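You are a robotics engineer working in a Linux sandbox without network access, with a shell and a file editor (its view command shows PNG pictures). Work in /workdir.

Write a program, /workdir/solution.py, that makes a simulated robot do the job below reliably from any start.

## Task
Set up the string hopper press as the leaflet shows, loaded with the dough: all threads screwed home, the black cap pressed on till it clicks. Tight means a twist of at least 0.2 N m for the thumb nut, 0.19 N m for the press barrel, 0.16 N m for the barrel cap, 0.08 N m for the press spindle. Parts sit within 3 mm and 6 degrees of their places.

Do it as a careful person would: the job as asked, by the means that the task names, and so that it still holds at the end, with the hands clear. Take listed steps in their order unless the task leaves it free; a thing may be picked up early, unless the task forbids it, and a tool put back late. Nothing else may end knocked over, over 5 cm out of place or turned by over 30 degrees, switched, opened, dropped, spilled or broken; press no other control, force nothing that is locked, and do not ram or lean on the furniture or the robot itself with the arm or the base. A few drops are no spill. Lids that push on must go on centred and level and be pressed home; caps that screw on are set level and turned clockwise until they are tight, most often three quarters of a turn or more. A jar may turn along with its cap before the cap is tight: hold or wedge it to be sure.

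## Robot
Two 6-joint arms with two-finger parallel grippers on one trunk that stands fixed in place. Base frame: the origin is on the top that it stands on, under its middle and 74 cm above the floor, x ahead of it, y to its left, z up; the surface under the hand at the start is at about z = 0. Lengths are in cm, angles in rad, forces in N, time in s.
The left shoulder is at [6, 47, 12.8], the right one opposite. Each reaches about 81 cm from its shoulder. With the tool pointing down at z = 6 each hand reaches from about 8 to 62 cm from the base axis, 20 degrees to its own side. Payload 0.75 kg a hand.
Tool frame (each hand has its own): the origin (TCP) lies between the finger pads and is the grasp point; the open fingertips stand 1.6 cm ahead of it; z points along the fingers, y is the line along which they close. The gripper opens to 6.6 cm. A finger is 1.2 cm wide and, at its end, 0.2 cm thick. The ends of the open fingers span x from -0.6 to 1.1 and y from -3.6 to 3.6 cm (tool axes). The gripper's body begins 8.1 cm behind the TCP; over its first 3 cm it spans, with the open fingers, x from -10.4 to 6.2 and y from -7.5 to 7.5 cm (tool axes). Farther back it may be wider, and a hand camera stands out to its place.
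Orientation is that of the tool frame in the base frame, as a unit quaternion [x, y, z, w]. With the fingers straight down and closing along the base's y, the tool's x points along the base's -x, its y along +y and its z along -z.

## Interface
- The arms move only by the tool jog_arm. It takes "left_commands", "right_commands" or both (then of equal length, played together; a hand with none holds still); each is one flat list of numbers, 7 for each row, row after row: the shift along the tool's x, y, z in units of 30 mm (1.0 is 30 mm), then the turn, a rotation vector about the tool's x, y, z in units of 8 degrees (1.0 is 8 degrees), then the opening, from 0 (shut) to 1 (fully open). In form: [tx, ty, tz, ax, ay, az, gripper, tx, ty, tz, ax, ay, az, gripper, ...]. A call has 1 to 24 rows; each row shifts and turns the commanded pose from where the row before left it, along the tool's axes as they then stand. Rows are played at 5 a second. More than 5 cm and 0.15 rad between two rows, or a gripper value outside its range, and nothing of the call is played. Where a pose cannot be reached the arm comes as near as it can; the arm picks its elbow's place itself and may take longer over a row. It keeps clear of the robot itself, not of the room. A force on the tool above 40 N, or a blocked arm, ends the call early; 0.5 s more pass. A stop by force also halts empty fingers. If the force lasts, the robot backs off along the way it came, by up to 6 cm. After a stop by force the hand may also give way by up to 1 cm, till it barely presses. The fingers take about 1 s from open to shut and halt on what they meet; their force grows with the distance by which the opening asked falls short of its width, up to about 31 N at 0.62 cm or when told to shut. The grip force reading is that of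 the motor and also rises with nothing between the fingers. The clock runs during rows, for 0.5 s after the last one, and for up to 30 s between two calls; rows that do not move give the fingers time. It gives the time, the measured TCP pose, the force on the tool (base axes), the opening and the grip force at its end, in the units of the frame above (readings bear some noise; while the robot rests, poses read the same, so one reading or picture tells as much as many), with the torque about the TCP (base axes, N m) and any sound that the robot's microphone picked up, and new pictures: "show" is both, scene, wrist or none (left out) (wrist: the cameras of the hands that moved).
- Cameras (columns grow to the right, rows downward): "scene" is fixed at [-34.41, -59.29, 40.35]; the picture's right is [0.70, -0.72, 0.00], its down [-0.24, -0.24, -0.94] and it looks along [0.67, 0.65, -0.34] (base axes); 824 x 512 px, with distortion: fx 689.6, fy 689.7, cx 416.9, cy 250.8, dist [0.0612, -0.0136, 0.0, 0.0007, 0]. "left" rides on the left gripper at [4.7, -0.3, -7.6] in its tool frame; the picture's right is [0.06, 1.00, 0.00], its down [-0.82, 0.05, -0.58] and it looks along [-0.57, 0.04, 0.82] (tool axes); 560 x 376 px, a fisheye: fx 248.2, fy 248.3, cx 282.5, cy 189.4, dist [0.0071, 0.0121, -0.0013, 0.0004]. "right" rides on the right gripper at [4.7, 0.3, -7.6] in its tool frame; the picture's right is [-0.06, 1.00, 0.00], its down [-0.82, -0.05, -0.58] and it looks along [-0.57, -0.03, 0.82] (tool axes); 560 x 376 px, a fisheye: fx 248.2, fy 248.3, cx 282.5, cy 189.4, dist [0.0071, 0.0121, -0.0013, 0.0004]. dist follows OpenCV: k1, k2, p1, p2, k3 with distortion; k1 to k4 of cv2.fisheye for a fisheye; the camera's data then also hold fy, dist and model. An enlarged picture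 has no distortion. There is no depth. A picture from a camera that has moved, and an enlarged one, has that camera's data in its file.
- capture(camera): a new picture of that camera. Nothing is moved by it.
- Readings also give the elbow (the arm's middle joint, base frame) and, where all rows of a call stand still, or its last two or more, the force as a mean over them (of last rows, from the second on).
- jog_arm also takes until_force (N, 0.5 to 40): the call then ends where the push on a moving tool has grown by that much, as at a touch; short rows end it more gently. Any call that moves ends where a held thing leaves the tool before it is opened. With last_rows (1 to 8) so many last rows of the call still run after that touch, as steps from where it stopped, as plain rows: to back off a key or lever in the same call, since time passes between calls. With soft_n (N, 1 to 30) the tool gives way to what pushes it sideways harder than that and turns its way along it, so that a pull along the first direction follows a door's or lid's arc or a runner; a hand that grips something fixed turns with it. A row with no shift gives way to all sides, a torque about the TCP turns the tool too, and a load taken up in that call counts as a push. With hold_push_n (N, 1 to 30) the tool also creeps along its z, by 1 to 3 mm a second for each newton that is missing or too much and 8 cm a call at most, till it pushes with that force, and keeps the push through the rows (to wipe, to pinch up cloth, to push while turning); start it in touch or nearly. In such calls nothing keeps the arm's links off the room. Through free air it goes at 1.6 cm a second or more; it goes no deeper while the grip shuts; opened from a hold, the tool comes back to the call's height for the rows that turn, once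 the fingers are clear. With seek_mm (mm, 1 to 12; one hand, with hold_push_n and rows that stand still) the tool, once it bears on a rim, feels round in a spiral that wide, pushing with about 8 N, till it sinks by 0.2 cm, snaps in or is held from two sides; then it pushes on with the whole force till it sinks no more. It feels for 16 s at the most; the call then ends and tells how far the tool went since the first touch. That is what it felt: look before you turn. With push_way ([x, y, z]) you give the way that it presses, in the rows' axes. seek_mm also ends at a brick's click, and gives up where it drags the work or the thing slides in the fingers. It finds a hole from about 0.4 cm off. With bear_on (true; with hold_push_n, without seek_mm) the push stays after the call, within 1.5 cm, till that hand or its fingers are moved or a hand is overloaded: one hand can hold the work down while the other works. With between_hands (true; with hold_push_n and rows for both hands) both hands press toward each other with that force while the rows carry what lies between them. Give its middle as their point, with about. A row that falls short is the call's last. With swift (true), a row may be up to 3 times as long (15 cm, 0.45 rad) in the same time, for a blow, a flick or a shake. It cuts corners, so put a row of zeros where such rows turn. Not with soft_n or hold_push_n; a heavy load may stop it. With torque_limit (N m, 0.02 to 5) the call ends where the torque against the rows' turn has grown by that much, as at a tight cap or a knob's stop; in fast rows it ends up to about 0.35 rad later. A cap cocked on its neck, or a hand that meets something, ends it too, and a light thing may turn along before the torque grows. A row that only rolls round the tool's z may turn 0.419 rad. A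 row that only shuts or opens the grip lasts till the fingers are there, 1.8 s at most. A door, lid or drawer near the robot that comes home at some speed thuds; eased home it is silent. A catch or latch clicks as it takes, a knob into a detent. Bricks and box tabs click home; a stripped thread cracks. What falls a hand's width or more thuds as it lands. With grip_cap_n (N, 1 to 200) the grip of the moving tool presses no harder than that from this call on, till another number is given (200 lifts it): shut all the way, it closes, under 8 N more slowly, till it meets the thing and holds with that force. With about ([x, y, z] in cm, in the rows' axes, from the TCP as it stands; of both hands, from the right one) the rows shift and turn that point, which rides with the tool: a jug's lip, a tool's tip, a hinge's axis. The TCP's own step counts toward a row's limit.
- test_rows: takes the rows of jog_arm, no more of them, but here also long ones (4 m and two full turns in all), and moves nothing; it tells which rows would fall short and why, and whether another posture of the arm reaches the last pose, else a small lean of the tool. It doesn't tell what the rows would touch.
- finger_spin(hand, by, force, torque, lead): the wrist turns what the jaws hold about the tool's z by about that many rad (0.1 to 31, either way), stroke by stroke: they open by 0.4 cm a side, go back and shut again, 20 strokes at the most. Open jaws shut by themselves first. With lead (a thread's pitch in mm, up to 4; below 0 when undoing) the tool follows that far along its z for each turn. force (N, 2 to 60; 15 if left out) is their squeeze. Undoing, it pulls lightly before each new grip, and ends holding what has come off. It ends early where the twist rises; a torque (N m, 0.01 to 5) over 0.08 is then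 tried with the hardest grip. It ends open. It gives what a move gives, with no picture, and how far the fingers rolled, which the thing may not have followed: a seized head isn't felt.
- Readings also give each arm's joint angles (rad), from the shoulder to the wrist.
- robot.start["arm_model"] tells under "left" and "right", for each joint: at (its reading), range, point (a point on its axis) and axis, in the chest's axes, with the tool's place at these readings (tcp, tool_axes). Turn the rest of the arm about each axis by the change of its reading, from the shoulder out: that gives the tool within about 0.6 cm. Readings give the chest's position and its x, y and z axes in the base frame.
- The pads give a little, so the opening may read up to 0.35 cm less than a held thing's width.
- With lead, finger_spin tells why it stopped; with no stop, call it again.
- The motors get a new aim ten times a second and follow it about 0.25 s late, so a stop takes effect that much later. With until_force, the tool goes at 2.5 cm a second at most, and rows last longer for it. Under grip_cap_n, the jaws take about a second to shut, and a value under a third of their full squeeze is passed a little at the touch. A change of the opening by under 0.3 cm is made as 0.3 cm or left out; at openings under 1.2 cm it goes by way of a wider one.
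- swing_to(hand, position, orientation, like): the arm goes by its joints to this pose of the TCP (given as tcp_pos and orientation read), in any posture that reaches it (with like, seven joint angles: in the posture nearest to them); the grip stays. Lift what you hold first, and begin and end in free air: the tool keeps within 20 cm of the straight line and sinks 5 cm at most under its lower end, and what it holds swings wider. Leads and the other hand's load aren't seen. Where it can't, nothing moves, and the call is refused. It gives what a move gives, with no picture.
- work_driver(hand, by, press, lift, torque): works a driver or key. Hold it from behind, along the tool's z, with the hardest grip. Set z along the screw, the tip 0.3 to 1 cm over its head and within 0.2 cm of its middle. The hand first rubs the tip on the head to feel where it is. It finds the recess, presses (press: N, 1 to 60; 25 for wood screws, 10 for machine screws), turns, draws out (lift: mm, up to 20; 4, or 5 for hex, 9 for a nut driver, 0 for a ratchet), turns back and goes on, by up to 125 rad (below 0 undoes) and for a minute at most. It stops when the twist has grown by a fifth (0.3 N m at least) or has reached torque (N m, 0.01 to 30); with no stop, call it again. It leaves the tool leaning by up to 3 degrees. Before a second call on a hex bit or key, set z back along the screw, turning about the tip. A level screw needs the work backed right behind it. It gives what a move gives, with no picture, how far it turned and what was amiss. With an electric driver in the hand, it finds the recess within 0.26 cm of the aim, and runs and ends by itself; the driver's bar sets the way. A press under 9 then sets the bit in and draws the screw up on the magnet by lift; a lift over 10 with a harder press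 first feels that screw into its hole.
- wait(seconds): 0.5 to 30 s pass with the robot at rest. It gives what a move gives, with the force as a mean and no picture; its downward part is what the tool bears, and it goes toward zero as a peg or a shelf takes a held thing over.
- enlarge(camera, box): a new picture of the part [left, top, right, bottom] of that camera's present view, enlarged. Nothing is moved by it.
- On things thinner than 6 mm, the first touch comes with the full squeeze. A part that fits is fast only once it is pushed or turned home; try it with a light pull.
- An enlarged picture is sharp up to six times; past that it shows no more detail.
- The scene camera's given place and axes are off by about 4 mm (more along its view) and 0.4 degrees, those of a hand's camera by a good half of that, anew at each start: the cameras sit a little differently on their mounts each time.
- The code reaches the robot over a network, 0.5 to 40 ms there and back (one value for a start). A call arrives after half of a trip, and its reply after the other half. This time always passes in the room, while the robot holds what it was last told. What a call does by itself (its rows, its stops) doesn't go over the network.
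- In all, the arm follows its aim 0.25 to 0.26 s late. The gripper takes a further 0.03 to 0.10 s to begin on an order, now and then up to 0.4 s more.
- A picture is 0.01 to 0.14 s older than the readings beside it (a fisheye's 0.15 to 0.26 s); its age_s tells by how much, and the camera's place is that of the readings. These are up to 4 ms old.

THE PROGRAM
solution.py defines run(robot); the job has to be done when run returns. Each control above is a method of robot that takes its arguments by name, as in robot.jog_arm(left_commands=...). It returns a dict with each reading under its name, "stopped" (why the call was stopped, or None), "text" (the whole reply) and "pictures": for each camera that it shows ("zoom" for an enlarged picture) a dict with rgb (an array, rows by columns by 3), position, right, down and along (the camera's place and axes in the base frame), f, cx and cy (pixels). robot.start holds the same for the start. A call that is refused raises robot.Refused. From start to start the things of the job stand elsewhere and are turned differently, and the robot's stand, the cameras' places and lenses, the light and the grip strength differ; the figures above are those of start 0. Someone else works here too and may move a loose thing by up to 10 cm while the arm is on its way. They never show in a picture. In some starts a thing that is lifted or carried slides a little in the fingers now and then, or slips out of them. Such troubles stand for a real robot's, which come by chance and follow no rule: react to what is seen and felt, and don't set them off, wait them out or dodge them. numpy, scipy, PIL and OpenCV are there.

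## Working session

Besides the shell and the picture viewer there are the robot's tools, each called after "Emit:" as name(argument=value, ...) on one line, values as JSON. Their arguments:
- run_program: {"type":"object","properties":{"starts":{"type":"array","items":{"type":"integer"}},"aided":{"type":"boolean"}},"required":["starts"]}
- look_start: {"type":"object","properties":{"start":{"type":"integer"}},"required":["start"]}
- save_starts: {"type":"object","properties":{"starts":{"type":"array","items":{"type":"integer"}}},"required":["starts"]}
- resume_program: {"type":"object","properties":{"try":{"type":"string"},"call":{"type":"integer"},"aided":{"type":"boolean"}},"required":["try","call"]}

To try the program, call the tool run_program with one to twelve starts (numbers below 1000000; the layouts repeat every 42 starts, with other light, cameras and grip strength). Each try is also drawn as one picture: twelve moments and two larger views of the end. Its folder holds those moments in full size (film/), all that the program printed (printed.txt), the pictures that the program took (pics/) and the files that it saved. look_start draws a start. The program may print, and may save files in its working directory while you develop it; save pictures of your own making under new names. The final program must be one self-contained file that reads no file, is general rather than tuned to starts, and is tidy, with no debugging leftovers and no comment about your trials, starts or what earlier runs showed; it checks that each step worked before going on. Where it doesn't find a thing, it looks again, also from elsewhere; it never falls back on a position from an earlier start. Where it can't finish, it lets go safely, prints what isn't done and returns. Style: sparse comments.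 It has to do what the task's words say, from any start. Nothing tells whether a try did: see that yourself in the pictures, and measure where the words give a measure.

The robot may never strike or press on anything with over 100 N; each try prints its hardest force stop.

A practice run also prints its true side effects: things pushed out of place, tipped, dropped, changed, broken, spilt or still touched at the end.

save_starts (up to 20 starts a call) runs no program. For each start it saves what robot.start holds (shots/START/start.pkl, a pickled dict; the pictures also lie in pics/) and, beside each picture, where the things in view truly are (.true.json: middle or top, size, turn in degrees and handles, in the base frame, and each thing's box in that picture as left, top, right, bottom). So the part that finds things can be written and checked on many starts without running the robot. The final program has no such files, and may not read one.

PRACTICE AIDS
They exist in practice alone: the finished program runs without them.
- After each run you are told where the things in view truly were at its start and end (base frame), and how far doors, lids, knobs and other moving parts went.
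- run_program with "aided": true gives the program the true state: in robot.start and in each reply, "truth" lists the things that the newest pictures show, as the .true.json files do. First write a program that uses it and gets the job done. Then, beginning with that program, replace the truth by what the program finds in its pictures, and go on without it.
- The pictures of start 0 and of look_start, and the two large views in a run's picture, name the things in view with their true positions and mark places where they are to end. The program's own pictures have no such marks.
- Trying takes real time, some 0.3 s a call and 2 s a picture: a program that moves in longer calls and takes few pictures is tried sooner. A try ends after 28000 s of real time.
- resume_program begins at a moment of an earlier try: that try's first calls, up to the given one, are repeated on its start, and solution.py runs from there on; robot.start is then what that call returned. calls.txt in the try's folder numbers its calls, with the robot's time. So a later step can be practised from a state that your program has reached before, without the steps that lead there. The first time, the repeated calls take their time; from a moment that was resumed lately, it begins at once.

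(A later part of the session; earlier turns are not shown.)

```bash
cd /workdir && cat src/f_room.py src/i_base.py
```

```text
# ---------------------------------------------------------------- keeping clear

def finger_balls():
    balls, back = [], 0.12
    while back < 9:
        r = min(0.12 + 0.19 * back, 1.25)
        low, high = max(min(-0.6, -0.36 * back), -2.9) + 0.8 * r, min(1.0 + 0.32 * back, 3.4) - 0.8 * r
        for x in np.linspace(low, high, 2 + int((high - low) / max(0.35, 1.3 * r))):
            balls.append((x, r + min(0.1 * back, 0.7), 1.6 - back, r))
        back += max(0.3, 1.1 * r)
    return np.array(balls)


FINGER = finger_balls()
HAND_BALLS = np.array([(x, y, -10.0, 2.0) for x in (-1.2, 1.2) for y in (-6, -3, 0, 3, 6)]
                      + [(5.2, 0, -8.0, 1.4), (-5.0, 0, -13.5, 2.2), (0, 0, -13.5, 3.0), (0, 0, -17, 3.2), (0, 0, -20.5, 3.6)]
                      + [(x, y, z, 2.0) for x, z in ((-9.6, -11.8), (-7.6, -13)) for y in (-1, 1)])


def hand_balls(gap):
    fingers = FINGER + (0, gap / 2, 0, 0)
    return np.r_[fingers, fingers * (1, -1, 1, 1), HAND_BALLS]


def surface_balls(shape, spacing=0.8):
    """Points spread over a shape, as balls of no size."""
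    points = np.concatenate([shape.edges(shape.middle + 40 * unit(way), spacing)[0]
                             for way in ((1, 0.1, 0.5), (-1, 0.1, -0.5), (0.1, 1, -0.5), (0.1, -1, 0.5))])
    points = points[np.unique(np.round(points / spacing * 1.5), axis=0, return_index=True)[1]]
    return np.c_[points, np.zeros(len(points))]


BOARDS = [Block((20.5, 20, 0), (50.5, 48, 0.9)), Block((20.5, -35, 0), (50.5, -8, 0.9))]
RESTS = [Shape(*[Block((42.7, y - 0.4, 0.9), (49.3, y + 0.4, 1.9)) for y in (32.6, 42.6)]),
         Shape(Block((43.3, -32.35, 0.9), (47.4, -28.25, 3.3)))]
WALLS = Shape(Block((-60, 67.9, 0), (90, 90, 99)), Block((72, -90, 0), (90, 90, 99)),
              (Block((0, -22.3, 0), (12, 22.3, 29)), shift(53.8, 6.4) @ spin(35 * DEG, Y)))
POLE = Shape(Lathe([(0, 0), (5.6, 0), (5.6, 5), (4.2, 5), (4.2, 11), (0, 11)]),
             (Lathe([(0, 0), (2.6, 0), (2.6, 70), (0, 70)]), shift(z=9) @ spin(-15 * DEG, Y)))
ARM_FOOT = Shape(Lathe([(0, 0), (7.3, 0), (7.3, 8.3), (6.2, 9), (6.2, 15), (0, 17)]), Block((-20, -5, 0), (0, 5, 6)),
                 *[(Block((-10.3, -4.3, 0), (10.3, 4.3, 1.05)), spin(k * np.pi / 4)) for k in range(4)])


class Thing:
    """A part: loose at `pose`, in a hand at `in_hand`, or on the base at `seat`."""

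    def __init__(self, name, kind):
        self.name, self.kind, self.shape, self.grip = name, kind, SHAPES[kind], GRIPS[kind]
        self.pose = self.in_hand = self.seat = self.leads = None
        self.handled = self.fallen = self.shifted = self.tight = self.done = False
        self.searches = self.misses = self.slides = self.rejections = self.leeway = self.turns = 0
        self.last = np.array([30.0, 0, 0])

    def proof(self, sure=False):
        """The score that a fit must reach; less once a search has borne the place out."""
        faint = self.kind in ("nut", "spindle")
        return (0.33 if faint else 0.5) if sure else max((0.28 if faint else 0.38) - 0.06 * self.searches, 0.2)

    def lose(self, place=None):
        self.last = place if place is not None else self.last if self.pose is None else self.middle()
        self.pose = self.seat = None

    def solid(self):
        return self.shape.placed(self.pose)

    def middle(self):
        return carry(self.pose, self.shape.middle)


class Room:
    """All that the arms must keep clear of."""

    def __init__(self, arms):
        self.arms, self.things, self.anchor, self.base = arms, {}, shift(-5, -10), None
        self.boards = [self.anchor] * 2
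        self.unseen = [Block((0, -60, 0), (58, 60, 10))]
        self.trunk = POLE + Shape(*[piece for arm in arms
                                    for piece in ARM_FOOT.placed(frame(p=arm.shoulder * (1, 1, 0))).pieces])

    def set_base(self, pose):
        self.base = pose
        for thing in self.things.values():
            if thing.seat is not None:
                thing.pose = pose @ thing.seat

    def assembly(self, skip=()):
        """The parts that sit on the base, and their shape together with the base's own fittings."""
        seated = [thing for thing in self.things.values() if thing.seat is not None and thing not in skip]
        return seated, Shape(*BASE.pieces, *[piece for thing in seated for piece in thing.shape.placed(thing.seat).pieces])

    def loose(self, skip=()):
        pieces = [piece for thing in self.things.values() if thing not in skip and thing.pose is not None
                  for piece in thing.solid().pieces]
        if self.base is not None and "base" not in skip:
            pieces += (BASE + PLATE_SOLID).placed(self.base).pieces
        return pieces

    def fixed(self):
        return self.trunk.pieces + WALLS.placed(self.anchor).pieces

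    def rests(self):
        return [piece for rest, M in zip(RESTS, self.boards) for piece in rest.placed(M).pieces]

    def solids(self, skip=()):
        return Shape(*self.fixed(), *zip(BOARDS, self.boards), *self.rests(), *self.loose(skip), *self.unseen)

    def link_balls(self, arm, q):
        _, elbow, wrist = arm.bare(arm.true_joints(q))
        balls = [(arm.shoulder + s * (elbow - arm.shoulder), 5.0) for s in (0.5, 0.67, 0.84, 1)]
        balls += [(elbow + s * (wrist - elbow), 3.8) for s in (0.17, 0.34, 0.5, 0.67, 0.84)]
        return np.stack([np.c_[centre, np.full(len(q), r)] for centre, r in balls], 1)

    def clearance(self, arm, q, balls, solids, most=2.5, links=True):
        """How far the hand (and the arm) stays from everything, for each set of joints."""
        q = np.atleast_2d(q)
        M = arm.tool(q)
        placed = np.einsum("nij,bj->nbi", M[:, :3, :3], balls[:, :3]) + M[:, None, :3, 3]
        placed = np.concatenate([placed, np.broadcast_to(balls[:, 3:], placed.shape[:2] + (1,))], 2)
        if links:
            placed = np.concatenate([placed, self.link_balls(arm, q)], 1)
        flat = placed.reshape(-1, 4)
        room = np.minimum(solids.distance(flat[:, :3], flat[:, 3] + most), flat[:, 2]) - flat[:, 3]
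        room = room.reshape(len(q), -1).min(1)
        if links:
            upper = unit(arm.bare(q)[1] - arm.shoulder)[:, None]
            own = placed[:, np.flatnonzero(balls[:, 3] > 1.2)]
            room = np.minimum(room, (norm(cross(own[..., :3] - arm.shoulder, upper), axis=2) - own[..., 3] - 4.0
                                     + 99 * (((own[..., :3] - arm.shoulder) * upper).sum(2) < 0)).min(1))
        for other in self.arms:
            if other is not arm and links:
                M = other.tool()
                theirs = np.r_[self.link_balls(other, other.q[None])[0],
                               [(*carry(M, (x, 0, z)), r) for x, z, r in ((0, -3, 6), (-2, -11, 10), (0, -19, 4))]]
                big = placed[:, placed[0, :, 3] > 1.2][:, :, None]
                room = np.minimum(room, (norm(big[..., :3] - theirs[:, :3], axis=3) - big[..., 3] - theirs[:, 3]).min((1, 2)))
        return room

    def allowed(self, arm, path, stray=0.0):
        """The robot keeps wide of its own body, so near it the robot is asked."""
        path = np.atleast_2d(path)
        points = np.concatenate([carry(M, np.r_[HAND_BALLS[:, :3], [Z]]) for M in arm.tool(path)])
        near = np.flatnonzero(self.trunk.distance(points, 7.5).reshape(len(path), -1).min(1) < 7.5)
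        return not len(near) or arm.permits(path[near[::-1 - len(near) // 14][::-1]], stray)

    def body(self, arm, gap=None):
        balls = hand_balls(arm.gap if gap is None else gap)
        if arm.load:
            own = surface_balls(arm.load.shape)
            balls = np.r_[balls, np.c_[carry(arm.load.in_hand, own[:, :3]), own[:, 3]]]
        return balls

    def route(self, arm, goal, margin):
        """Joint waypoints to a goal that keep a margin from everything."""
        balls, solids = self.body(arm), self.solids()
        ends = np.array([arm.q, goal])
        tight = np.minimum(self.clearance(arm, ends, balls, solids), margin) - 0.15

        def span(a, b):
            return norm((a - b) * LEVERS, axis=-1)

        def free(a, b):
            q = np.linspace(a, b, 2 + int(span(a, b) / 1.5))
            need = np.minimum(margin, np.minimum(*[t + 0.055 * margin ** 2 * span(q, end) for t, end in zip(tight, ends)]))
            return (all((self.clearance(arm, q[k::3], balls, solids) >= need[k::3]).all() for k in range(min(3, len(q))))
                    and self.allowed(arm, q[1:]))

        def raised(q):
            M = arm.tool(q)
            lifts = [moved(M, height * way) for height in (3, 6, 10, 15, 21) for way in (Z, -M[:3, 2])]
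            solved, reached = arm.solve(lifts)
            bent = [q - np.array([0, a, b, 0, c, 0]) for a, b, c in
                    ((0.12, 0, 0), (0.3, 0, 0), (0.5, 0, 0), (0.3, -0.3, 0), (0.5, -0.4, 0), (0, 0.3, -0.3), (0, 0.6, -0.6))]
            return [q] + [w for w in [*solved[reached], *bent] if (w > LOWEST).all() and (w < HIGHEST).all()]

        if free(arm.q, goal):
            return [goal]
        outs, ins, known = raised(arm.q), raised(goal), {}
        middle = np.array([0, 0.05, 1.35, 0, 1.74, 0]) + (arm.q + goal) / 2 * (1, 0, 0, 0, 0, 1)
        ways = [[a, b] for a in outs for b in ins] + [[a, middle, b] for a in outs for b in ins]
        for way in sorted(ways, key=lambda w: sum(map(span, [arm.q] + w, w + [goal]))):
            legs = list(zip([arm.q] + way, way + [goal]))
            for a, b in [legs[0], legs[-1]] + legs[1:-1]:
                key = a.tobytes() + b.tobytes()
                if key not in known:
                    known[key] = free(a, b)
                if not known[key]:
                    break
            else:
                return way + [goal]
        return None

    def travel(self, arm, goal, speed=3.0):
        arm.sync()
        for margin in (2.2, 1.5, 0.7)[not arm.load:] if goal is not None else ():
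            path = self.route(arm, goal, margin)
            if path:
                return arm.follow(path, speed)
        raise Trouble("no free way for the arm")

    def withdraw(self, arm):
        """Backs straight out of a tight place: up with a load, else along the fingers."""
        straight, out = Z if arm.load else -arm.tool()[:3, 2], heading(arm.q[0])
        for way in (straight, unit(straight + 0.5 * out), unit(Z + out)):
            poses = np.array([moved(arm.tool(), way * distance) for distance in range(11)])
            q, reached = arm.solve(poses)
            space = np.where(reached, np.minimum(self.clearance(arm, q, self.body(arm), self.solids()), 1.5), -9)
            if space.argmax() == 0 or self.allowed(arm, q[1:space.argmax() + 1]):
                break
        if space.argmax() > 0:
            arm.line(poses[space.argmax()], 0.7)

    def make_way(self, worker):
        """Parks the other arms, high over their own sides."""
        for arm in self.arms:
            q = arm.solve(frame(downward(np.pi), (40, arm.side * 40, 27)))[0]
            if arm is not worker and abs(arm.q - q).max() > 0.1:
                self.travel(arm, q)


def strain(q):
    """A cost that grows toward the limits of the joints and for a stretched or folded arm."""
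    room = np.minimum(q - LOWEST, HIGHEST - q)
    return (np.maximum(1 - room / (0.2, 0.2, 0.55, 0.5, 0.25, 0.25), 0) ** 2).sum(-1) * 3 + 0.3 * q[..., 3] ** 2


def downward(roll, lean=0.0, toward=0.0):
    """Tool axes: the camera on the side `roll`, the fingers leaning out toward `toward`."""
    return turn(cross(heading(toward), Z) * lean) @ np.array([heading(roll), cross(-Z, heading(roll)), -Z]).T


def vantage(room, arm, target, at=(1.0, 0, 9.0), leans=(0, 20, 40), liking=None, margin=2.0):
    """Joints that bring a point to the place `at` of the tool frame."""
    out = np.arctan2(*(target - arm.shoulder)[1::-1])
    axes = np.array([downward(roll, lean * DEG, toward) for roll in np.arange(16) * np.pi / 8 for lean in leans
                     for toward in (out + np.arange(8) * np.pi / 4 if lean else [0])])
    M = np.array([frame(R, target - R @ at) for R in axes])
    q, reached = arm.solve(M)
    cost = strain(q) + 2 * np.arccos(np.clip(-axes[:, 2, 2], -1, 1)) + norm((q - arm.q) * LEVERS, axis=1) / 60
    cost = cost + (liking(M) if liking else 0)
    order = [k for k in np.argsort(cost) if reached[k]]
    balls, solids = room.body(arm), room.solids()
    for first in range(0, len(order), 16):
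        some = q[order[first:first + 16]]
        for joints in some[room.clearance(arm, some, balls, solids, margin + 0.1) >= margin]:
            if room.allowed(arm, joints, 1.0):
                return joints
    return None


# ---------------------------------------------------------------- bringing the base within reach

DRAG_SPREAD = 12.0
RIM = np.concatenate(np.linspace(square(1), np.roll(square(1), -1, 0), 10, endpoint=False)) * (10.5, 9.4)


def planar(pose):
    return np.array([[*pose[:2, 3], np.arctan2(pose[1, 0], pose[0, 0])]])


def spots(states, points):
    """Where points of the base lie for each state (x, y, yaw)."""
    c, s = np.cos(states[..., 2:]), np.sin(states[..., 2:])
    x, y = np.transpose(points)[:2]
    return np.stack([states[..., :1] + c * x - s * y, states[..., 1:2] + s * x + c * y], -1)


def dragged(states, posts, steps):
    """How the base slides and turns when a post is moved by a step; also the line of the pull."""
    lever = spots(states, [post[:2, 3] for post in POSTS])[np.arange(len(states)), posts] - states[:, :2]
    lever = lever[:, ::-1] * (-1, 1)
    swerve = (lever * steps).sum(1, keepdims=True) / (DRAG_SPREAD ** 2 + (lever ** 2).sum(1, keepdims=True))
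    return states + np.c_[steps - swerve * lever, swerve], steps - swerve * lever


def awkwardness(room, states):
    """How hard it is for the arms to work at the press."""
    points = spots(states, [M[:2, 3] for M in [AXIS] + POSTS])
    left, right = (norm(points - arm.shoulder[:2], axis=-1) for arm in room.arms)
    over = lambda reach, most: np.maximum(reach - most, 0)
    return (2 * over(np.minimum(left[:, 0], right[:, 0]), 47.0) + 0.25 * over(right[:, 0], 48)
            + 0.25 * over(left[:, 1:], 54).sum(1) + over(np.minimum(left, right), 54).sum(1))


def floor_plan(room, things):
    """A function that gives the distance from points on the table to the nearest obstacle."""
    cells = np.ones((400, 400), np.uint8)
    cell = lambda points: np.round((np.asarray(points)[..., :2] + (20, 50)) * 4).astype(np.int32)
    outlines = [circle(5.6), carry(room.anchor, [(54, -16, 0), (54, 29, 0), (70, 29, 0), (70, -16, 0)])]
    outlines += [carry(M, Shape(board).corners) for board, M in zip(BOARDS, room.boards)]
    outlines += [carry(thing.pose, surface_balls(thing.shape)[:, :3]) for thing in things]
    for points in outlines:
        cv2.fillConvexPoly(cells, cv2.convexHull(cell(points)), 0)
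    distance = cv2.distanceTransform(cells, cv2.DIST_L2, 5) / 4
    return lambda points: distance[tuple(np.clip(cell(points), 0, 399).T[::-1])].T


def plan_pulls(room, banned):
    """Pulls (post, step) that slide the base to a good place; the first is unlike the banned ones."""
    space = floor_plan(room, [thing for thing in room.things.values() if thing.seat is None and thing.pose is not None])
    states = planar(room.base)
    tight = min(space(spots(states, RIM)).min() - 0.25, 0.9)
    posts, ways = np.repeat([0, 1], 24), np.tile(circle(1.5), (2, 1))
    plans, spent = [[]], np.zeros(1)
    best = awkwardness(room, states)[0], []
    for _ in range(6):
        parent, action = np.divmod(np.arange(len(states) * 48), 48)
        now, cost, grown = states[parent], spent[parent] + 0.6, []
        for length in range(1, 9):
            now = dragged(now, posts[action], ways[action])[0]
            gap = space(spots(now, RIM)).min(1)
            cost = cost + 0.02 + 0.02 * length * np.maximum(2.0 - gap, 0) ** 2
            for post, step in banned if plans == [[]] else []:
                gap[(posts[action] == post) & (norm(ways[action] * length - step, axis=1) < 2.5)] = -1
            now, cost, parent, action = (a[gap > tight] for a in (now, cost, parent, action))
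            grown.append((now, cost, parent, action, np.full(len(now), length)))
        now, cost, parent, action, length = (np.concatenate(column) for column in zip(*grown))
        if not len(now):
            break
        total = cost + awkwardness(room, now)
        order = np.argsort(total)
        order = order[np.sort(np.unique(np.round(now[order] / (1.5, 1.5, 0.15)), axis=0, return_index=True)[1])][:120]
        plans = [plans[parent[k]] + [(posts[action[k]], ways[action[k]] * length[k])] for k in order]
        states, spent = now[order], cost[order]
        if total[order[0]] < best[0]:
            best = total[order[0]], plans[0]
    return best[1]


def hold_on_post(room, post, step):
    """An arm and its pose for a pull, with the fingers closing along the line of the pull; also that line."""
    line = unit(np.r_[dragged(planar(room.base), [post], step[None])[1][0], 0])
    step, solids, options = np.r_[step, 0], room.solids(), []
    grip = POSTS[post] @ shift(z=4.6)
    for arm in room.arms:
        for sign in (-1, 1):
            for lean in range(-45, 46, 15):
                axes = turn(line * lean * DEG) @ np.array([cross(sign * line, -Z), sign * line, -Z]).T
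                pose = frame(axes, carry(room.base @ grip, (0, 0, 0))) @ shift(-PAD_MIDDLE, 0, -0.6)
                q, reached = arm.solve([pose, moved(pose, 6 * Z), moved(pose, 1.2 * step), moved(pose, step + 6 * Z)])
                if reached.all() and np.ptp(q, axis=0).max() < 1.5:
                    space = min(room.clearance(arm, q[:2], hand_balls(3.6), solids).min() + 0.5,
                                room.clearance(arm, q[2:], hand_balls(3.6), room.solids(["base"])).min())
                    if space > 0.7:
                        options.append((strain(q).max() + abs(lean) / 30 + norm((q[1] - arm.q) * LEVERS) / 60, arm, pose))
    return (*min(options, key=lambda option: option[0])[1:], line) if options else None


def pull_post(room, eyes, post, step, arm, pose, line):
    relative, step = inverse(room.base) @ pose, np.r_[step, 0]
    room.make_way(arm)
    arm.grip(WIDEST)
    room.travel(arm, arm.solve(moved(pose, 6 * Z))[0])
    arm.rest()
    eyes.station(arm)
    pose = room.base @ relative
    arm.opening = 3.6 / WIDEST
    arm.line(moved(pose, 5.5 * Z))
    arm.line(pose, 1.0)
    arm.settle(pose, (0, 0, 1), 0.15, 0.4, 0.04, 5)
    arm.grip(0, 200, 2)
    eyes.base_lost = True
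    start = arm.tool()[:3, 3]
    for _ in range(3):
        left = step - (arm.tool()[:3, 3] - start) * (1, 1, 0)
        if left @ unit(step) < 0.4 or arm.gap < 1.0:
            break
        arm.line(moved(pose, step + 1.5 * line + (left if _ else 0)), 0.8)
        note("pull", arm, moved(pose, step))
    arm.rest(2)
    done, state = (arm.tool()[:3, 3] - start)[None, :2], planar(room.base)
    arm.grip(3.6, rows=2)
    arm.line(moved(arm.tool(), 6 * Z), 1.2)
    for _ in range(8):
        state = dragged(state, [post], done / 8)[0]
    room.set_base(shift(*state[0, :2]) @ spin(state[0, 2]))
    arm.grip(WIDEST)
    room.travel(arm, vantage(room, arm, carry(room.base, (0, 0, 3)), (2.5, 0, 14)))
    arm.rest()
    eyes.station(arm, 1.5)


def bring_base(room, eyes):
    """Slides the base by its posts to where an arm can work straight over the top of the press."""
    for _ in range(8):
        room.make_way(None)
        banned, hold = [], None
        while not hold:
            pulls = plan_pulls(room, banned)
            if not pulls or len(banned) > 30:
                return
            hold = hold_on_post(room, *pulls[0])
            banned.append(pulls[0])
        pull_post(room, eyes, *pulls[0], *hold)
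```

```bash
cd /workdir && cat src/e_arm.py src/c_parts.py
```

```text
# ---------------------------------------------------------------- arms

class Trouble(Exception):
    """A step went wrong and may be tried again."""


UPPER_ARM, FOREARM, HAND, CROOK, WIDEST = 30.585, 29.97, 19.97, 0.1958, 6.6
LOWEST = np.array([-3.0, -1.75, 0.36, -2.2, 0.2, -3.0])
HIGHEST = np.array([3.0, 1.17, 3.0, 2.2, 2.16, 3.0])
LEVERS = np.array([45.0, 45, 35, 20, 20, 8])
SAG = {"barrel": 15, "cap": 11, "bridge": 10, "piston": 6}


def about(angle, i, j):
    R = np.zeros(np.shape(angle) + (3, 3))
    R[..., i, i] = R[..., j, j] = np.cos(angle)
    R[..., j, i], R[..., i, j], R[..., 3 - i - j, 3 - i - j] = np.sin(angle), -np.sin(angle), 1
    return R


def about_y(angle):
    return about(angle, 2, 0)


def about_z(angle):
    return about(angle, 0, 1)


class Arm:
    """One arm. Joints are as the motors read them; poses are where the tool truly is."""

    def __init__(self, robot, hand, arms):
        self.robot, self.hand, self.arms = robot, hand, arms
        self.side = 1 if hand == "left" else -1
        self.signs = np.array([-self.side, 1, 1, -self.side, 1, -self.side])
        self.shoulder = np.add(robot.start["arm_model"][hand]["point"][1], robot.start["chest position"])
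        self.faults = np.zeros(FAULTS.shape)
        self.read(robot.start)
        self.lens = View(robot.start["pictures"][hand])
        self.bracket = inverse(self.bare(self.q)[0]) @ self.lens.pose
        self.aim, self.drift, self.synced = self.q.copy(), np.zeros(6), False
        self.opening = min(self.gap / WIDEST, 1.0)
        self.load, self.clicked, self.slipped = None, False, False

    @property
    def mount(self):
        return frame(turn(self.faults[13:]), self.faults[10:13]) @ self.bracket

    def read(self, reply):
        key = self.hand + "_"
        if key + "joint angles" not in reply:
            return
        q = np.delete(reply[key + "joint angles"], 2) * self.signs
        J = self.jacobian(q)[:3]
        miss = reply[key + "tcp_pos"] - self.bare(q)[0][:3, 3]
        self.q = q + J.T @ np.linalg.solve(J @ J.T + 1500 * np.eye(3), miss)
        self.gap, self.squeeze = reply[key + "finger_gap"], reply[key + "finger_force"]
        self.force = np.array(reply.get(key + "mean force", reply[key + "ft_force"]))
        self.twist = -np.dot(reply[key + "torque"], self.bare(q)[0][:3, 2])

    def bare(self, q):
        """Tool frames, elbows and wrists for ideal joints."""
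        q = np.asarray(q, float)
        swivel = about_z(q[..., 0])
        elbow = self.shoulder + UPPER_ARM * (swivel @ about_y(q[..., 1] + CROOK))[..., 2]
        R = swivel @ about_y(q[..., 1] + q[..., 2])
        wrist = elbow + FOREARM * R[..., 2]
        R = R @ about_z(q[..., 3]) @ about_y(q[..., 4]) @ about_z(q[..., 5])
        M = np.zeros(q.shape[:-1] + (4, 4))
        M[..., :3, :3], M[..., :3, 3], M[..., 3, 3] = R, wrist + HAND * R[..., 2], 1
        return M, elbow, wrist

    def true_joints(self, q, faults=None):
        return q + fault_terms(np.asarray(q, float)) @ (self.faults if faults is None else faults)

    def tool(self, q=None):
        return self.bare(self.true_joints(self.q if q is None else q))[0]

    def jacobian(self, q):
        M = self.bare(q + 1e-5 * np.eye(7, 6, -1))[0]
        w = (M[1:, :3, :3] @ M[0, :3, :3].T)[:, [2, 0, 1], [1, 2, 0]]
        return np.c_[M[1:, :3, 3] - M[0, :3, 3], w].T * 1e5

    def solve(self, M):
        """Joints for true tool poses, and whether they lie within the arm's range."""
        M = np.asarray(M)
        w = M[..., :3, 3] - HAND * M[..., :3, 2] - self.shoulder
        swivel = np.arctan2(w[..., 1], w[..., 0])
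        bend = np.arccos(np.clip(((w ** 2).sum(-1) - UPPER_ARM ** 2 - FOREARM ** 2) / (2 * UPPER_ARM * FOREARM), -1, 1))
        upper = (np.arctan2(norm(w[..., :2], axis=-1), w[..., 2])
                 - np.arctan2(FOREARM * np.sin(bend), UPPER_ARM + FOREARM * np.cos(bend)))
        R = np.swapaxes(about_z(swivel) @ about_y(upper + bend), -1, -2) @ M[..., :3, :3]
        ideal = np.stack([swivel, upper - CROOK, bend + CROOK, np.arctan2(R[..., 1, 2], R[..., 0, 2]),
                          np.arccos(np.clip(R[..., 2, 2], -1, 1)), np.arctan2(R[..., 2, 1], -R[..., 2, 0])], -1)
        q = ideal
        for _ in range(3):
            q = q + ideal - self.true_joints(q)
        return q, ((q > LOWEST) & (q < HIGHEST)).all(-1) & (bend > 0.05)

    def call(self, name, **arguments):
        try:
            reply = getattr(self.robot, name)(**arguments)
        except self.robot.Refused as refusal:
            raise Trouble(f"{name} was refused: {refusal}") from None
        for arm in self.arms:
            arm.read(reply)
        self.clicked |= any(line.startswith("heard") and ("snap" in line or "click" in line)
                            for line in reply["text"].split("\n"))
        self.slipped |= "left the tool" in (reply["stopped"] or "")
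        return reply

    def lose_aim(self):
        self.aim, self.drift, self.synced = self.q.copy(), np.zeros(6), False

    def sync(self):
        """In free air: names the present pose as the commanded one, so that it is known again."""
        if not self.synced:
            aim = self.q + self.play(self.q).mean(0)
            M = self.bare(aim)[0]
            try:
                self.call("swing_to", hand=self.hand, position=M[:3, 3].tolist(),
                          orientation=Rotation.from_matrix(M[:3, :3]).as_quat().tolist(),
                          like=np.insert(aim * self.signs, 2, 0).tolist())
            except Trouble:
                return
            self.aim, self.drift, self.synced = aim, np.zeros(6), True

    def row(self, step):
        return [*(step[:3, 3] / 3), *(turn_vector(step) / (8 * DEG)), self.opening]

    def permits(self, path, stray):
        """Asks whether the robot would let the arm pass these joints, and stray by some cm from the last."""
        lead_in = np.linspace(self.aim, path[0], 6, endpoint=False)
        poses = list(self.bare(np.r_[lead_in, path])[0])
        poses += [moved(poses[-1], stray * way) for way in (X, Y, -X, -Y)]
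        rows = [self.row(inverse(a) @ b) for a, b in zip(poses, poses[1:])]
        text = self.call("test_rows", **{self.hand + "_commands": np.ravel(rows).tolist()})["text"]
        short = re.search(r"fall short: rows? ([\d, ]+)", text)
        return not short or int(re.findall(r"\d+", short[1])[-1]) < len(lead_in)

    def play(self, q):
        """By how much the aim has to lead each joint before it slides down and before it slides up."""
        reach = UPPER_ARM * np.sin(q[1] + CROOK) + FOREARM * np.sin(q[1] + q[2])
        sag = SAG.get(self.load.kind, 0) if self.load else 0
        return 1e-3 * np.array([[-3, -8 - 0.72 * reach - sag, -14, -3.5, -5, -4], [3, -sag, 0, 3.5, 5, 4]])

    def send(self, aims, **options):
        """Plays joint aims as rows, one each fifth of a second."""
        reply = None
        while len(aims):
            rows, here, last = [], self.bare(self.aim)[0], self.aim
            while len(aims) and len(rows) < 24:
                for share in 0.7 ** np.arange(12):
                    aim = last + share * (aims[0] - last)
                    step = inverse(here) @ self.bare(aim)[0]
                    if norm(step[:3, 3]) < 4.8 and norm(turn_vector(step)) < 0.147:
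                        break
                aims = aims[1:] if share == 1 else aims
                rows.append(self.row(step))
                here, last = here @ step, aim
            reply = self.call("jog_arm", **{self.hand + "_commands": np.ravel(rows).tolist()}, **options)
            self.aim = last
            if reply["stopped"] or "as far as the arm can" in reply["text"]:
                self.lose_aim()
                raise Trouble(f"the {self.hand} arm was stopped: {reply['stopped'] or 'out of reach'}")
        return reply

    def follow(self, path, speed=3.0, **options):
        """Moves through joint waypoints at up to `speed` cm a row, leading each joint by its friction."""
        points = [self.q]
        for q in path:
            points += list(np.linspace(points[-1], q, 2 + int(abs(q - points[-1]).max() / 0.03))[1:])
        points = np.array(points)
        M = self.bare(points)[0]
        turns = Rotation.from_matrix(np.swapaxes(M[1:, :3, :3], 1, 2) @ M[:-1, :3, :3]).magnitude()
        cost = np.r_[0, np.cumsum(np.maximum(norm(np.diff(M[:, :3, 3], axis=0), axis=1) / speed, turns / 0.135) + 1e-9)]
        count = int(cost[-1] + 1)
        pace = np.r_[0.3, 0.7, np.ones(count - 2), 0.7, 0.3] if count > 2 else np.ones(count)
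        marks = np.cumsum(pace) / pace.sum() * cost[-1]
        aims, lead, before = [], self.aim - self.q, self.q
        for q in np.stack([np.interp(marks, cost, joint) for joint in points.T], 1):
            low, high = self.play(q) + self.drift
            lead = np.where(q - before > 3e-4, high, np.where(q - before < -3e-4, low, np.clip(lead, low, high)))
            aims.append(q + lead)
            before = q
        return self.send(aims + aims[-1:], **options)

    def line(self, goal, speed=1.5, **options):
        start = self.tool()
        step = difference(goal, start)
        shares = np.linspace(0, 1, 2 + int(norm(step[:3]) / 1.5 + norm(step[3:]) / 0.15))[1:]
        path, reached = self.solve([stepped(start, share * step) for share in shares])
        if not reached[-1] or abs(np.diff(np.r_[[self.q], path], axis=0)).max() > 1.0:
            raise Trouble("a straight move leaves the arm's range")
        return self.follow(path, speed, **options)

    def roll(self, angle, rate=0.4, **options):
        """Turns the last joint alone; tells whether a rising twist ended the turn."""
        count = int(abs(angle) / rate) + 1
        rows = [[0, 0, 0, 0, 0, angle / count / (8 * DEG), self.opening]] * count
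        for first in range(0, count, 24):
            reply = self.call("jog_arm", **{self.hand + "_commands": np.ravel(rows[first:first + 24]).tolist()}, **options)
            if reply["stopped"]:
                self.lose_aim()
                return True
        self.aim = self.aim + angle * np.eye(6)[5]
        return False

    def rest(self, rows=1):
        """Takes the strain off the joints, so that they stop creeping."""
        return self.send([self.q + self.play(self.q).mean(0) + self.drift] * rows)

    def settle(self, goal, point=(0, 0, 0), across=0.05, along=0.1, angle=0.01, tries=10, way=Z):
        """Nudges a few joints at a time until a point of the tool is at its goal."""
        stalls, edge = np.zeros(6), np.zeros(6)
        subsets = np.indices((2,) * 6).reshape(6, -1).T[1:]
        W = np.diag([1 / across] * 3 + [1 / angle] * 3)
        W[:3, :3] += np.outer(way, way) * (1 / along - 1 / across)
        for attempt in range(tries + 1):
            here = self.tool()
            miss = W @ difference(goal @ frame(p=point), here @ frame(p=point))
            if norm(miss) < 1.25 or attempt == tries:
                return norm(miss) < 2.5
            J = self.jacobian(self.q)
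            J[:3] += cross(J[3:].T, here[:3, :3] @ point).T
            A = (W @ J) * subsets[:, None, :]
            At = np.swapaxes(A, 1, 2)
            steps = np.linalg.solve(At @ A + 300 * np.eye(6), (At @ miss)[..., None])
            scatter = (A ** 2).sum((1, 2)) * 0.0007 ** 2
            want = steps[np.argmin((((A @ steps)[..., 0] - miss) ** 2).sum(1) + scatter), :, 0]
            low, high = self.play(self.q) + self.drift
            middle, width, ways, before = (low + high) / 2, (high - low) / 2, np.sign(want), self.q
            lead = np.where(ways == edge, self.aim - before + ways * stalls * 0.12 * width,
                            middle + ways * width * np.where(abs(want) > 0.006, 0.9, 0.65))
            lead = np.clip(np.where(ways == 0, middle, lead), middle - 4 * width, middle + 4 * width)
            self.send([before + want + lead] * 2)
            slid = (self.q - before) * ways > 0.001
            self.drift += np.where(slid, 0.2 * (self.aim - self.q - middle - ways * width), 0)
            stalls, edge = np.where(slid | (ways != edge), 0, stalls) + (~slid), ways

    def grip(self, gap, force=None, rows=1):
        self.opening = float(np.clip(gap / WIDEST, 0, 1))
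        return self.send([self.aim] * rows, **({} if force is None else {"grip_cap_n": force}))

    def picture(self, points=None, margin=8, smallest=70):
        """A fisheye picture, or an enlarged one of the box round some points."""
        if points is None:
            view = View(self.call("capture", camera=self.hand)["pictures"][self.hand])
        else:
            self.lens.pose = self.tool() @ self.mount
            pixels = np.clip(self.lens.project(points), 0, self.lens.size)
            half = np.clip(np.ptp(pixels, axis=0).max() / 2 + margin, smallest / 2, 150)
            middle = np.clip((pixels.min(0) + pixels.max(0)) / 2, half, self.lens.size - half)
            box = np.r_[middle - half, middle + half].round().astype(int).tolist()
            view = View(self.call("enlarge", camera=self.hand, box=box)["pictures"]["zoom"])
        return self.masked(view, self.q, self.gap)

    def masked(self, view, q, gap):
        """Gives a view its true pose and marks what the fingers and the rim of the lens hide."""
        view.pose, view.q, view.gap, view.arm = self.tool(q) @ self.mount, q, gap, self
        hidden = np.zeros_like(view.free)
        for side in (-1, 1):
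            for corners in FINGER_COVER:
                line = np.concatenate(np.linspace(corners, np.roll(corners, -1, 0), 8, axis=1))
                pixels = view.pixels(carry(inverse(self.mount), (line + (0, gap / 2, 0)) * (1, side, 1)))
                cv2.fillPoly(hidden, [np.clip(pixels, -2e4, 2e4).round().astype(np.int32)], 1)
        if view.fisheye is not None:
            rows, columns = np.indices(hidden.shape)
            hidden[np.hypot(columns - view.centre[0], rows - view.centre[1]) > 1.09 * view.f[0]] = 1
        view.free = 1 - cv2.dilate(hidden, np.ones((5, 5), np.uint8))
        return view

    def sight_fingers(self):
        """Finds the camera's true place on the hand from the outlines of the open fingers."""
        self.grip(WIDEST, rows=2)
        lines, views = finger_lines(self.gap), [self.picture()]
        for side in (-1, 1):
            corners = np.array([(1, 0, 1.6), (2, 1.0, -2.5), (-0.6, -0.7, -1)]) + (0, self.gap / 2, 0)
            views.append(self.picture(carry(self.tool(), corners * (1, side, 1)), 14))
        for view in views:
            view.pose, view.free = self.mount, np.ones_like(view.free)
        wide = views[0]
        points, _, normals, _, _ = outline(wide, lines, np.eye(4), 5.0)
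        shifts = np.mgrid[-0.9:0.91:0.06, -0.9:0.91:0.06, -1.4:1.41:0.2].reshape(3, -1).T
        pixels = wide.pixels(carry(inverse(self.mount), points) + shifts[:, None])
        light = cv2.GaussianBlur(np.log(wide.rgb[..., 0] + np.float32(14)), (0, 0), 1.0)
        inside, outside = (cv2.remap(light, (pixels + k * normals).astype(np.float32), None, cv2.INTER_LINEAR)
                           for k in (-2, 2))
        guess = frame(p=self.mount[:3, :3] @ shifts[np.clip(outside - inside, -0.2, 0.5).mean(1).argmax()])
        fit = refine(views[1:], lines, guess, belief(guess, 0.5, 0.003), 7.0, spacing=8.0)
        if fit.score > 0.5:
            self.bracket = inverse(fit.pose) @ self.mount
        return fit.score > 0.5


FINGER_COVER = [np.array(corners) for corners in (
    [(0.82, 0, 1.5), (0.82, 0.2, 1.5), (2.0, 2.7, -4.2), (2.7, 3.3, -5.2), (-0.2, 5.5, -9.5), (-3.4, 2, -9),
     (-2.9, 0.62, -5.4), (-0.18, 0, 1.5)],
    [(0.82, 0, 1.5), (2.7, 0.5, -4.6), (3.3, 0.7, -5.4), (3.3, 3.0, -5.4), (1.8, 4.5, -9), (0.8, 0.5, -9), (-2.9, 0.62, -5.4)])]


def finger_lines(gap):
    edges = (([(0.82, 0.188, 1.5), (1.98, 2.638, -4.2)], (1, 1, 0.3)), ([(-0.18, 0, 1.5), (-2.55, 0.664, -5)], -Y),
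             ([(0.82, 0, 1.5), (-0.18, 0, 1.5)], Z - Y))
    return Shape(*[Wire(np.add(ends, (0, gap / 2, 0)) * (1, side, 1), np.multiply(out, (1, side, 1)))
                   for ends, out in edges for side in (-1, 1)], colour="black")


# likely sizes of six joint offsets, the sag of four joints, and the camera's shift and turn on the hand
FAULTS = np.array([0.02, 0.02, 0.02, 0.05, 0.03, 0.05, 0.015, 0.012, 0.015, 0.008, 0.025, 0.02, 0.05, 0.004, 0.004, 0.002])


def fault_terms(q):
    """How each fault of the arm shows in each joint."""
    upper, fore = q[..., 1] + CROOK, q[..., 1] + q[..., 2]
    sf, cf, s3, c3, s4, c4 = (f(a) for a in (fore, q[..., 3], q[..., 4]) for f in (np.sin, np.cos))
    hand = cf * c3 * s4 + sf * c4
    terms = np.zeros(q.shape[:-1] + (6, len(FAULTS)))
    terms[..., :6] = np.eye(6)
    terms[..., 1, 6], terms[..., 2, 7] = np.sin(upper) + 0.7 * sf + 0.2 * hand - 1, sf + 0.3 * hand - 1
    terms[..., 3, 8], terms[..., 4, 9] = -sf * s3 * s4, sf * c3 * c4 + cf * s4
    return terms


class Sightings:
    """Views of the base, from which the faults of both arms are worked out."""

    def __init__(self, arms):
        self.arms, self.seen, self.places = arms, [], []

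    def add(self, view, fit, anew=False):
        if anew or not self.places:
            self.places.append(np.r_[fit.pose[:2, 3], np.arctan2(fit.pose[1, 0], fit.pose[0, 0])])
        spread = np.linalg.inv(fit.information + 1e-3 * np.eye(6)) + np.diag([0.06 ** 2] * 3 + [0.003 ** 2] * 3)
        self.seen.append((self.arms.index(view.arm), len(self.places) - 1, view.q, inverse(view.pose) @ fit.pose,
                          np.linalg.cholesky(np.linalg.inv(spread)).T))

    def solve(self):
        """Returns where the base stands."""
        size = len(FAULTS)
        x = np.concatenate([arm.faults for arm in self.arms] + self.places)
        prior = np.r_[1 / FAULTS, 1 / FAULTS, np.full(len(x) - 2 * size, 1e-3)] ** 2
        for _ in range(4):
            H, g = np.diag(prior), -prior * x * (np.arange(len(x)) < 2 * size)
            for k, epoch, q, relative, weight in self.seen:
                arm, own, place = self.arms[k], slice(k * size, (k + 1) * size), 2 * size + 3 * epoch
                joints = arm.true_joints(q, x[own])
                tool = arm.bare(joints)[0]
                seen = tool @ frame(turn(x[own][13:]), x[own][10:13]) @ arm.bracket @ relative
                miss = weight @ difference(shift(*x[place:place + 2]) @ spin(x[place + 2]), seen)
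                slope, J = np.zeros((6, len(x))), arm.jacobian(joints) @ fault_terms(q)
                J[:3, 10:13] = J[3:, 13:] = tool[:3, :3]
                J[:3] += cross(J[3:].T, seen[:3, 3] - tool[:3, 3]).T
                slope[:, own], slope[[0, 1, 5], place + np.arange(3)] = J, -1
                slope, trust = weight @ slope, 1 / (1 + miss @ miss / 30)
                H, g = H + trust * slope.T @ slope, g + trust * slope.T @ miss
            x = x + np.linalg.solve(H, g)
        for k, arm in enumerate(self.arms):
            arm.faults = x[k * size:(k + 1) * size]
        self.places = list(x[2 * size:].reshape(-1, 3))
        return shift(*x[-3:-1]) @ spin(x[-1])


# ---------------------------------------------------------------- the kit (cm)

PLATE, POST_TOP, STUD_TOP, POST_SPAN = 2.2, 7.0, 9.0, 7.2
AXIS = shift(0, 2.9, 0)
POSTS = [AXIS @ shift(side * POST_SPAN) for side in (-1, 1)]
NESTS = {name: shift(x, -5.7, PLATE) for name, x in (("star disc", -6.6), ("ribbon disc", 0), ("noodle disc", 6.6))}


def ring(r):
    return Lathe([(r, 0), (r + 0.335, 0), (r + 0.335, 0.275), (r + 0.29, 0.275), (r, 0.03)], faint=range(5))


POST = Lathe([(0, PLATE), (1.29, PLATE), (1.29, 2.5), (0.79, 2.78), (0.79, POST_TOP), (0.36, POST_TOP),
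              (0.36, 8.9), (0.3, STUD_TOP), (0, STUD_TOP)], faint=(2, 5, 6))
FITTINGS = ([(ring(2.115), M) for M in NESTS.values()] + [(ring(3.718), AXIS @ shift(z=PLATE))]
            + [(POST, M) for M in POSTS])
BASE = Shape(*FITTINGS, colour="brass")
PLATE_SOLID = Shape(Block((-10.5, -9.4, 0), (10.5, 9.4, PLATE)))


def circle(r, at=(0, 0), count=24):
    a = np.arange(count) * 2 * np.pi / count
    return np.c_[np.cos(a), np.sin(a)] * r + at


def figure(corners, z):
    return Wire(np.c_[corners, np.full(len(corners), z)][np.r_[:len(corners), 0]])


def square(half):
    return half * np.array([(1, 1), (-1, 1), (-1, -1), (1, -1)])


CUP = Lathe([(0, 0), (1.92, 0), (2.0, 0.08), (2.0, 1.08), (1.79, 1.08), (1.79, 0.28), (0, 0.28)], faint=[1])
STAR = circle(1, count=12) * np.tile([[1.17], [0.504]], (6, 1))
SLOT = square(1) * (1.105, 0.135) + (0, 0.4)
SHAPES = {
    "star disc": Shape(CUP, figure(STAR, 0.3), colour="brass"),
    "ribbon disc": Shape(CUP, figure(SLOT, 0.3), figure(-SLOT, 0.3), colour="brass"),
    "noodle disc": Shape(CUP, *[figure(circle(0.36, at), 0.3) for at in circle(0.88, count=3)], colour="brass"),
    "steel disc": Shape(CUP),
    "saucer": Shape(Lathe([(0, 0), (3.31, 0), (4.37, 1.13), (4.6, 2.0), (4.49, 2.0), (4.27, 1.17), (3.25, 0.1), (0, 0.1)],
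                          faint=(2, 5))),
    "bridge": Shape(Block((-8.8, -2.79, 0), (8.8, 2.79, 0.48)),
                    Lathe([(1.74, 0.48), (2.51, 0.48), (2.51, 1.41), (2.2, 1.41), (2.08, 1.29), (2.08, 0.91), (1.74, 0.91)],
                          faint=(0, 4, 5)),
                    *[figure(circle(0.47, (x, 0)), 0.48) for x in (-POST_SPAN, POST_SPAN)], colour="brass"),
    "nut": Shape(Lathe([(0.55, 0), (0.79, 0), (0.79, 0.6), (1.4, 0.6), (1.4, 1.8), (0.416, 1.8), (0.416, 0.13)]),
                 colour="brass"),
    "dough": Shape(Lathe([(0, 0), (1.35, 0), (1.62, 0.15), (1.7, 0.5), (1.7, 4.3), (1.62, 4.65), (1.35, 4.8), (0, 4.8)],
                         faint=range(8)), colour="white"),
    "barrel": Shape(Lathe([(2.59, 0), (2.85, 0), (2.85, 1.41), (2.4, 1.41), (2.4, 8.54), (2.2, 8.54), (2.09, 8.4),
                           (2.09, 1.0), (2.59, 1.0)]), colour="brass"),
    "piston": Shape(Lathe([(0, 0), (1.83, 0), (2.01, 0.19), (2.01, 1.23), (0.7, 1.23), (0.7, 2.83), (0, 2.83)],
                          faint=(1, 2)), colour="brass"),
    "cap": Shape(Lathe([(2.5, 0), (2.85, 0), (2.85, 1.72), (1.3, 1.72), (1.3, 3.32), (0.93, 3.32), (0.735, 3.12),
                        (0.735, 1.1), (2.5, 1.1)]), colour="brass"),
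    "spindle": Shape(Lathe([(0, 0), (0.47, 0), (0.675, 0.2), (0.675, 4.37), (1.38, 4.37), (1.38, 5.77), (0, 5.77)]),
                     Block((-0.48, -0.48, 5.77), (0.48, 0.48, 7.33)),
                     Lathe([(0, 7.33), (0.295, 7.33), (0.295, 8.13), (0.17, 8.28), (0, 8.28)]), colour="brass"),
    "wheel": Shape(Lathe(circle(0.48, (3.62, 0.5), 16)), Lathe([(0, 0), (1.305, 0), (1.305, 1.56), (0, 1.56)]),
                   Block((-3.2, -0.29, 0.26), (3.2, 0.29, 0.68)), Block((-0.29, -3.2, 0.26), (0.29, 3.2, 0.68)),
                   figure(square(0.543), 1.56), colour="red"),
    "black cap": Shape(Lathe([(0.36, 0), (1.0, 0), (1.0, 1.31), (0.7, 1.62), (0, 1.62), (0, 1.1), (0.36, 1.1)]),
                       colour="black"),
}
FOLDS = {"star disc": 6, "ribbon disc": 2, "noodle disc": 3, "bridge": 2, "spindle": 4, "wheel": 4}
```

```bash
cd /workdir && ls runs | tail -8; sed -n '/^ *10[5-9][0-9] /,/^ *1290 /p' runs/031_start3/log.txt | cut -c1-220 | head -80
```

```text
028_start26
028_start27
029_start27
030_start27
031_start13
031_start2
031_start3
031_start8
 1054 #1098 study bridge l 0.51 n1082 [ 0.1  -0.07 -0.11] [-1.8 -0.7  0.1] ERR [ 0.08  0.24 -0.18] tilt 6/8
 1070 #1106 bridge l 0.64 n444 [-0.04 -0.02  0.07] [ 1.8  0.4 -0.1] ERR [ 0.05  0.2  -0.11] tilt 7/8
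 1076 #1111   !! stopped in row 2 (left hand): the force on the tool passed its limit at 42 N (the readings []
 1076 #1111 TROUBLE the left arm was stopped: stopped in row 2 (left hand): the force on the tool passed its limit at 42 N (the re
 1090 #1121 study bridge l 0.65 n939 [ 0.03  0.03 -0.04] [ 0.5  0.1 -0. ] ERR [ 0.08  0.22 -0.15] tilt 8/8
 1099 #1155 relay l [10. 18.  0.] [0. 0. 1.] bridge (0.24, 0.24, 5.58, 0.6, 31, 0.55, False)
 1106 #1159 bridge l 0.64 n442 [-0.01 -0.09  0.05] [-0.6 -0.1  0. ] ERR [ 0.07  0.14 -0.1 ] tilt 7/8
 1113 #1165   !! stopped in row 2 (left hand): the force on the tool passed its limit at 40 N (the readings []
 1113 #1165 TROUBLE the left arm was stopped: stopped in row 2 (left hand): the force on the tool passed its limit at 40 N (the re
 1126 #1175 study bridge l 0.64 n941 [-0.02  0.12 -0.04] [ 0.7  0.2 -0. ] ERR [ 0.05  0.25 -0.15] tilt 8/8
 1136 #1209 relay l [10. 18.  0.] [0. 0. 1.] bridge (0.24, 0.24, 5.58, 0.6, 31, 0.55, False)
 1142 #1213 bridge l 0.64 n444 [-0.04 -0.03  0.05] [-0.6 -0.1  0.1] ERR [ 0.01  0.23 -0.1 ] tilt 7/8
 1150 #1220   !! stopped in row 2 (left hand): the force on the tool passed its limit at 40 N (the readings []
 1150 #1220 TROUBLE the left arm was stopped: stopped in row 2 (left hand): the force on the tool passed its limit at 40 N (the re
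 1164 #1230 study bridge l 0.42 n1091 [ 0.04 -0.03 -0.  ] [-0.2 -0.6  0.8] ERR [ 0.04  0.19 -0.1 ] tilt 7/8
 1184 #1252 bridge r 0.66 n418 [ 0.11 -0.    0.09] [ 0.5  0.5 -0.7] ERR [ 0.15  0.19 -0.01] tilt 7/8
 1196 #1264 settled r off [-0.1   0.23  0.39] [ 1.1 -0.2  0. ] gap 6.46 sq 0.0 F [0. 2. 5.]
 1197 #1265 rested r off [-0.14  0.21  0.4 ] [ 1.  -0.3  0. ] gap 6.49 sq 0.1 F [0. 8. 0.]
 1198 #1267 not held: gap 0.48
 1200 #1268 TROUBLE the fingers missed the bridge
 1222 #1283 study bridge l 0.57 n965 [-0.2   2.1  -0.52] [ -0.8 -11.2 171.2] ERR [ 0.15  0.18 -0.02] tilt 0/0 dyaw -0
 1240 #1289 bridge l 0.68 n443 [-0.17  0.2  -0.04] [ 0.1  0.  -0.1] ERR [-0.03  0.37 -0.06] tilt 0/0 dyaw -0
 1244 #1292 settled l off [ 0.09 -0.05  0.07] [-0.1 -0.   0.1] gap 6.60 sq 0.1 F [-0. -2. -0.]
 1245 #1293 rested l off [0.17 0.06 0.08] [0.2 0.1 0. ] gap 6.60 sq 0.0 F [-0.  1. -0.]
 1246 #1294 grip l off [0.19 0.01 0.11] [0.1 0.  0. ] gap 5.58 sq 31.1 F [-1. -1. -0.]
 1249 #1297 held bridge l 0.70 n556 [-0.01 -0.01  0.03] [ 0.2 -0.3  0. ] 
 1249 #1297 held bridge l 0.71 n556 [-0.01 -0.01  0.03] [ 0.3 -0.3  0. ] 
 1252 #1300 station l 0.45 n413 [-0.03 -0.42 -0.22] [ 0.2 -0.3  0.5] ERR [ 0.25 -0.27 -0.22] tilt 0/0 dyaw -1
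 1252 #1301 mate l 0.60 n168 [-0.03 -0.01  0.12] [-0.1 -0.1 -0. ] 
 1252 #1302 held bridge l 0.67 n536 [ 0.01  0.   -0.  ] [ 0.1  0.  -0.1] 
 1252 #1302 held bridge l 0.67 n536 [ 0.01  0.   -0.  ] [ 0.1  0.  -0.1] 
 1264 #1315 held bridge l 0.66 n535 [-0.01 -0.    0.  ] [-0.1  0.  -0. ] 
 1264 #1315 held bridge l 0.66 n535 [-0.01 -0.    0.  ] [-0.1  0.  -0. ] 
 1268 #1319 hover l off [0.03 0.02 0.  ] [ 0.1  0.2 -0.3] gap 5.58 sq 31.0 F [-2.  7. -7.]
 1270 #1320 dip l off [ 0.05 -0.03  0.04] [0.5 0.3 0. ] gap 5.58 sq 31.0 F [-3.  6. -2.] 0.5
 1273 #1321 sink l off [ 0.05 -0.04  0.14] [ 0.  -0.1  0.3] gap 5.58 sq 31.3 F [  3. -17.   0.] 0.05
 1277 #1326 station l 0.41 n558 [-0.08  0.07  0.29] [ 0.3 -0.   0.9] ERR [ 0.17 -0.23  0.06] tilt 0/0 dyaw -0
 1277 #1327 mate l 0.43 n696 [-0.04 -0.04 -0.04] [ 0.  -0.1 -0.4] 
 1277 #1327 seat bridge l 0.68 n420 [ 0.19 -0.06 -0.05] [-0.   0.5 -0. ] ERR [ 0.16  0.2  -0.01] tilt 0/0 dyaw -0
 1277 #1327 verify l [0.4  0.11 0.12 0.01] [ 0.18 -0.09 -0.05]
 1277 #1327 verify l [0.4  0.11 0.12 0.01] [ 0.18 -0.09 -0.05]
 1277 #1327 verify l [0.4  0.11 0.12 0.01] [ 0.18 -0.09 -0.05]
 1277 #1327 ===== first nut
 1277 #1327 SAVED first nut tests 485 cpu 180 rss 407
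 1290 #1335 study first nut l 0.59 n208 [0.17 1.1  0.54] [ 0.1 -0.3 -0. ] ERR [-0.16  0.29 -0.15] tilt 0/0
```

```bash
cd /workdir && ls runs/031_start3 | grep -E "fit_1(0[6-9]|1|2)" | grep jpg | tr '\n' ' '; grep -n -E "^ *(98|99|100|101|102|103|104|105)[0-9] " runs/031_start3/log.txt | cut -c1-200 | tail -22; grep -E "^ ?(110[5-9]|111[0-2]) " runs/031_start3/calls.txt | cut -c1-400
```

```text
fit_1078.jpg fit_1098.jpg fit_1106.jpg fit_1121.jpg fit_1159.jpg fit_1175.jpg fit_1213.jpg fit_1230.jpg fit_1252.jpg fit_1267.jpg fit_1283.jpg fit_1289.jpg fit_1297.jpg fit_1297b.jpg 274:  992 #1000 study bridge l 0.54 n1111 [-0.03 -0.04  0.02] [ 0.4  0.1 -0. ] ERR [-0.01  0.18 -0.11] tilt 8/8
275: 1014 #1033 study bridge l 0.49 n1112 [0.06 0.04 0.11] [ 0.5  0.6 -0. ] ERR [ 0.05  0.21 -0.  ] tilt 9/8
276: 1023 #1074 relay l [10. 18.  0.] [0. 0. 1.] bridge (0.24, 0.24, 5.58, 0.6, 31, 0.55, False)
277: 1030 #1078 bridge l 0.65 n427 [-0.06  0.07 -0.08] [-1.6 -0.7 -0.1] ERR [-0.01  0.29 -0.07] tilt 7/8
278: 1040 #1088   !! stopped in row 2 (left hand): the force on the tool passed its limit at 40 N (the readings []
279: 1040 #1088 TROUBLE the left arm was stopped: stopped in row 2 (left hand): the force on the tool passed its limit at 40 N (the re
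280: 1054 #1098 study bridge l 0.51 n1082 [ 0.1  -0.07 -0.11] [-1.8 -0.7  0.1] ERR [ 0.08  0.24 -0.18] tilt 6/8
1105 1070.5 s jog_arm
1106 1070.5 s enlarge
1107 1071.7 s jog_arm
1108 1073.5 s jog_arm
1109 1074.4 s jog_arm
1110 1075.3 s jog_arm
1111 1076.2 s jog_arm
1112 1078.3 s jog_arm
```

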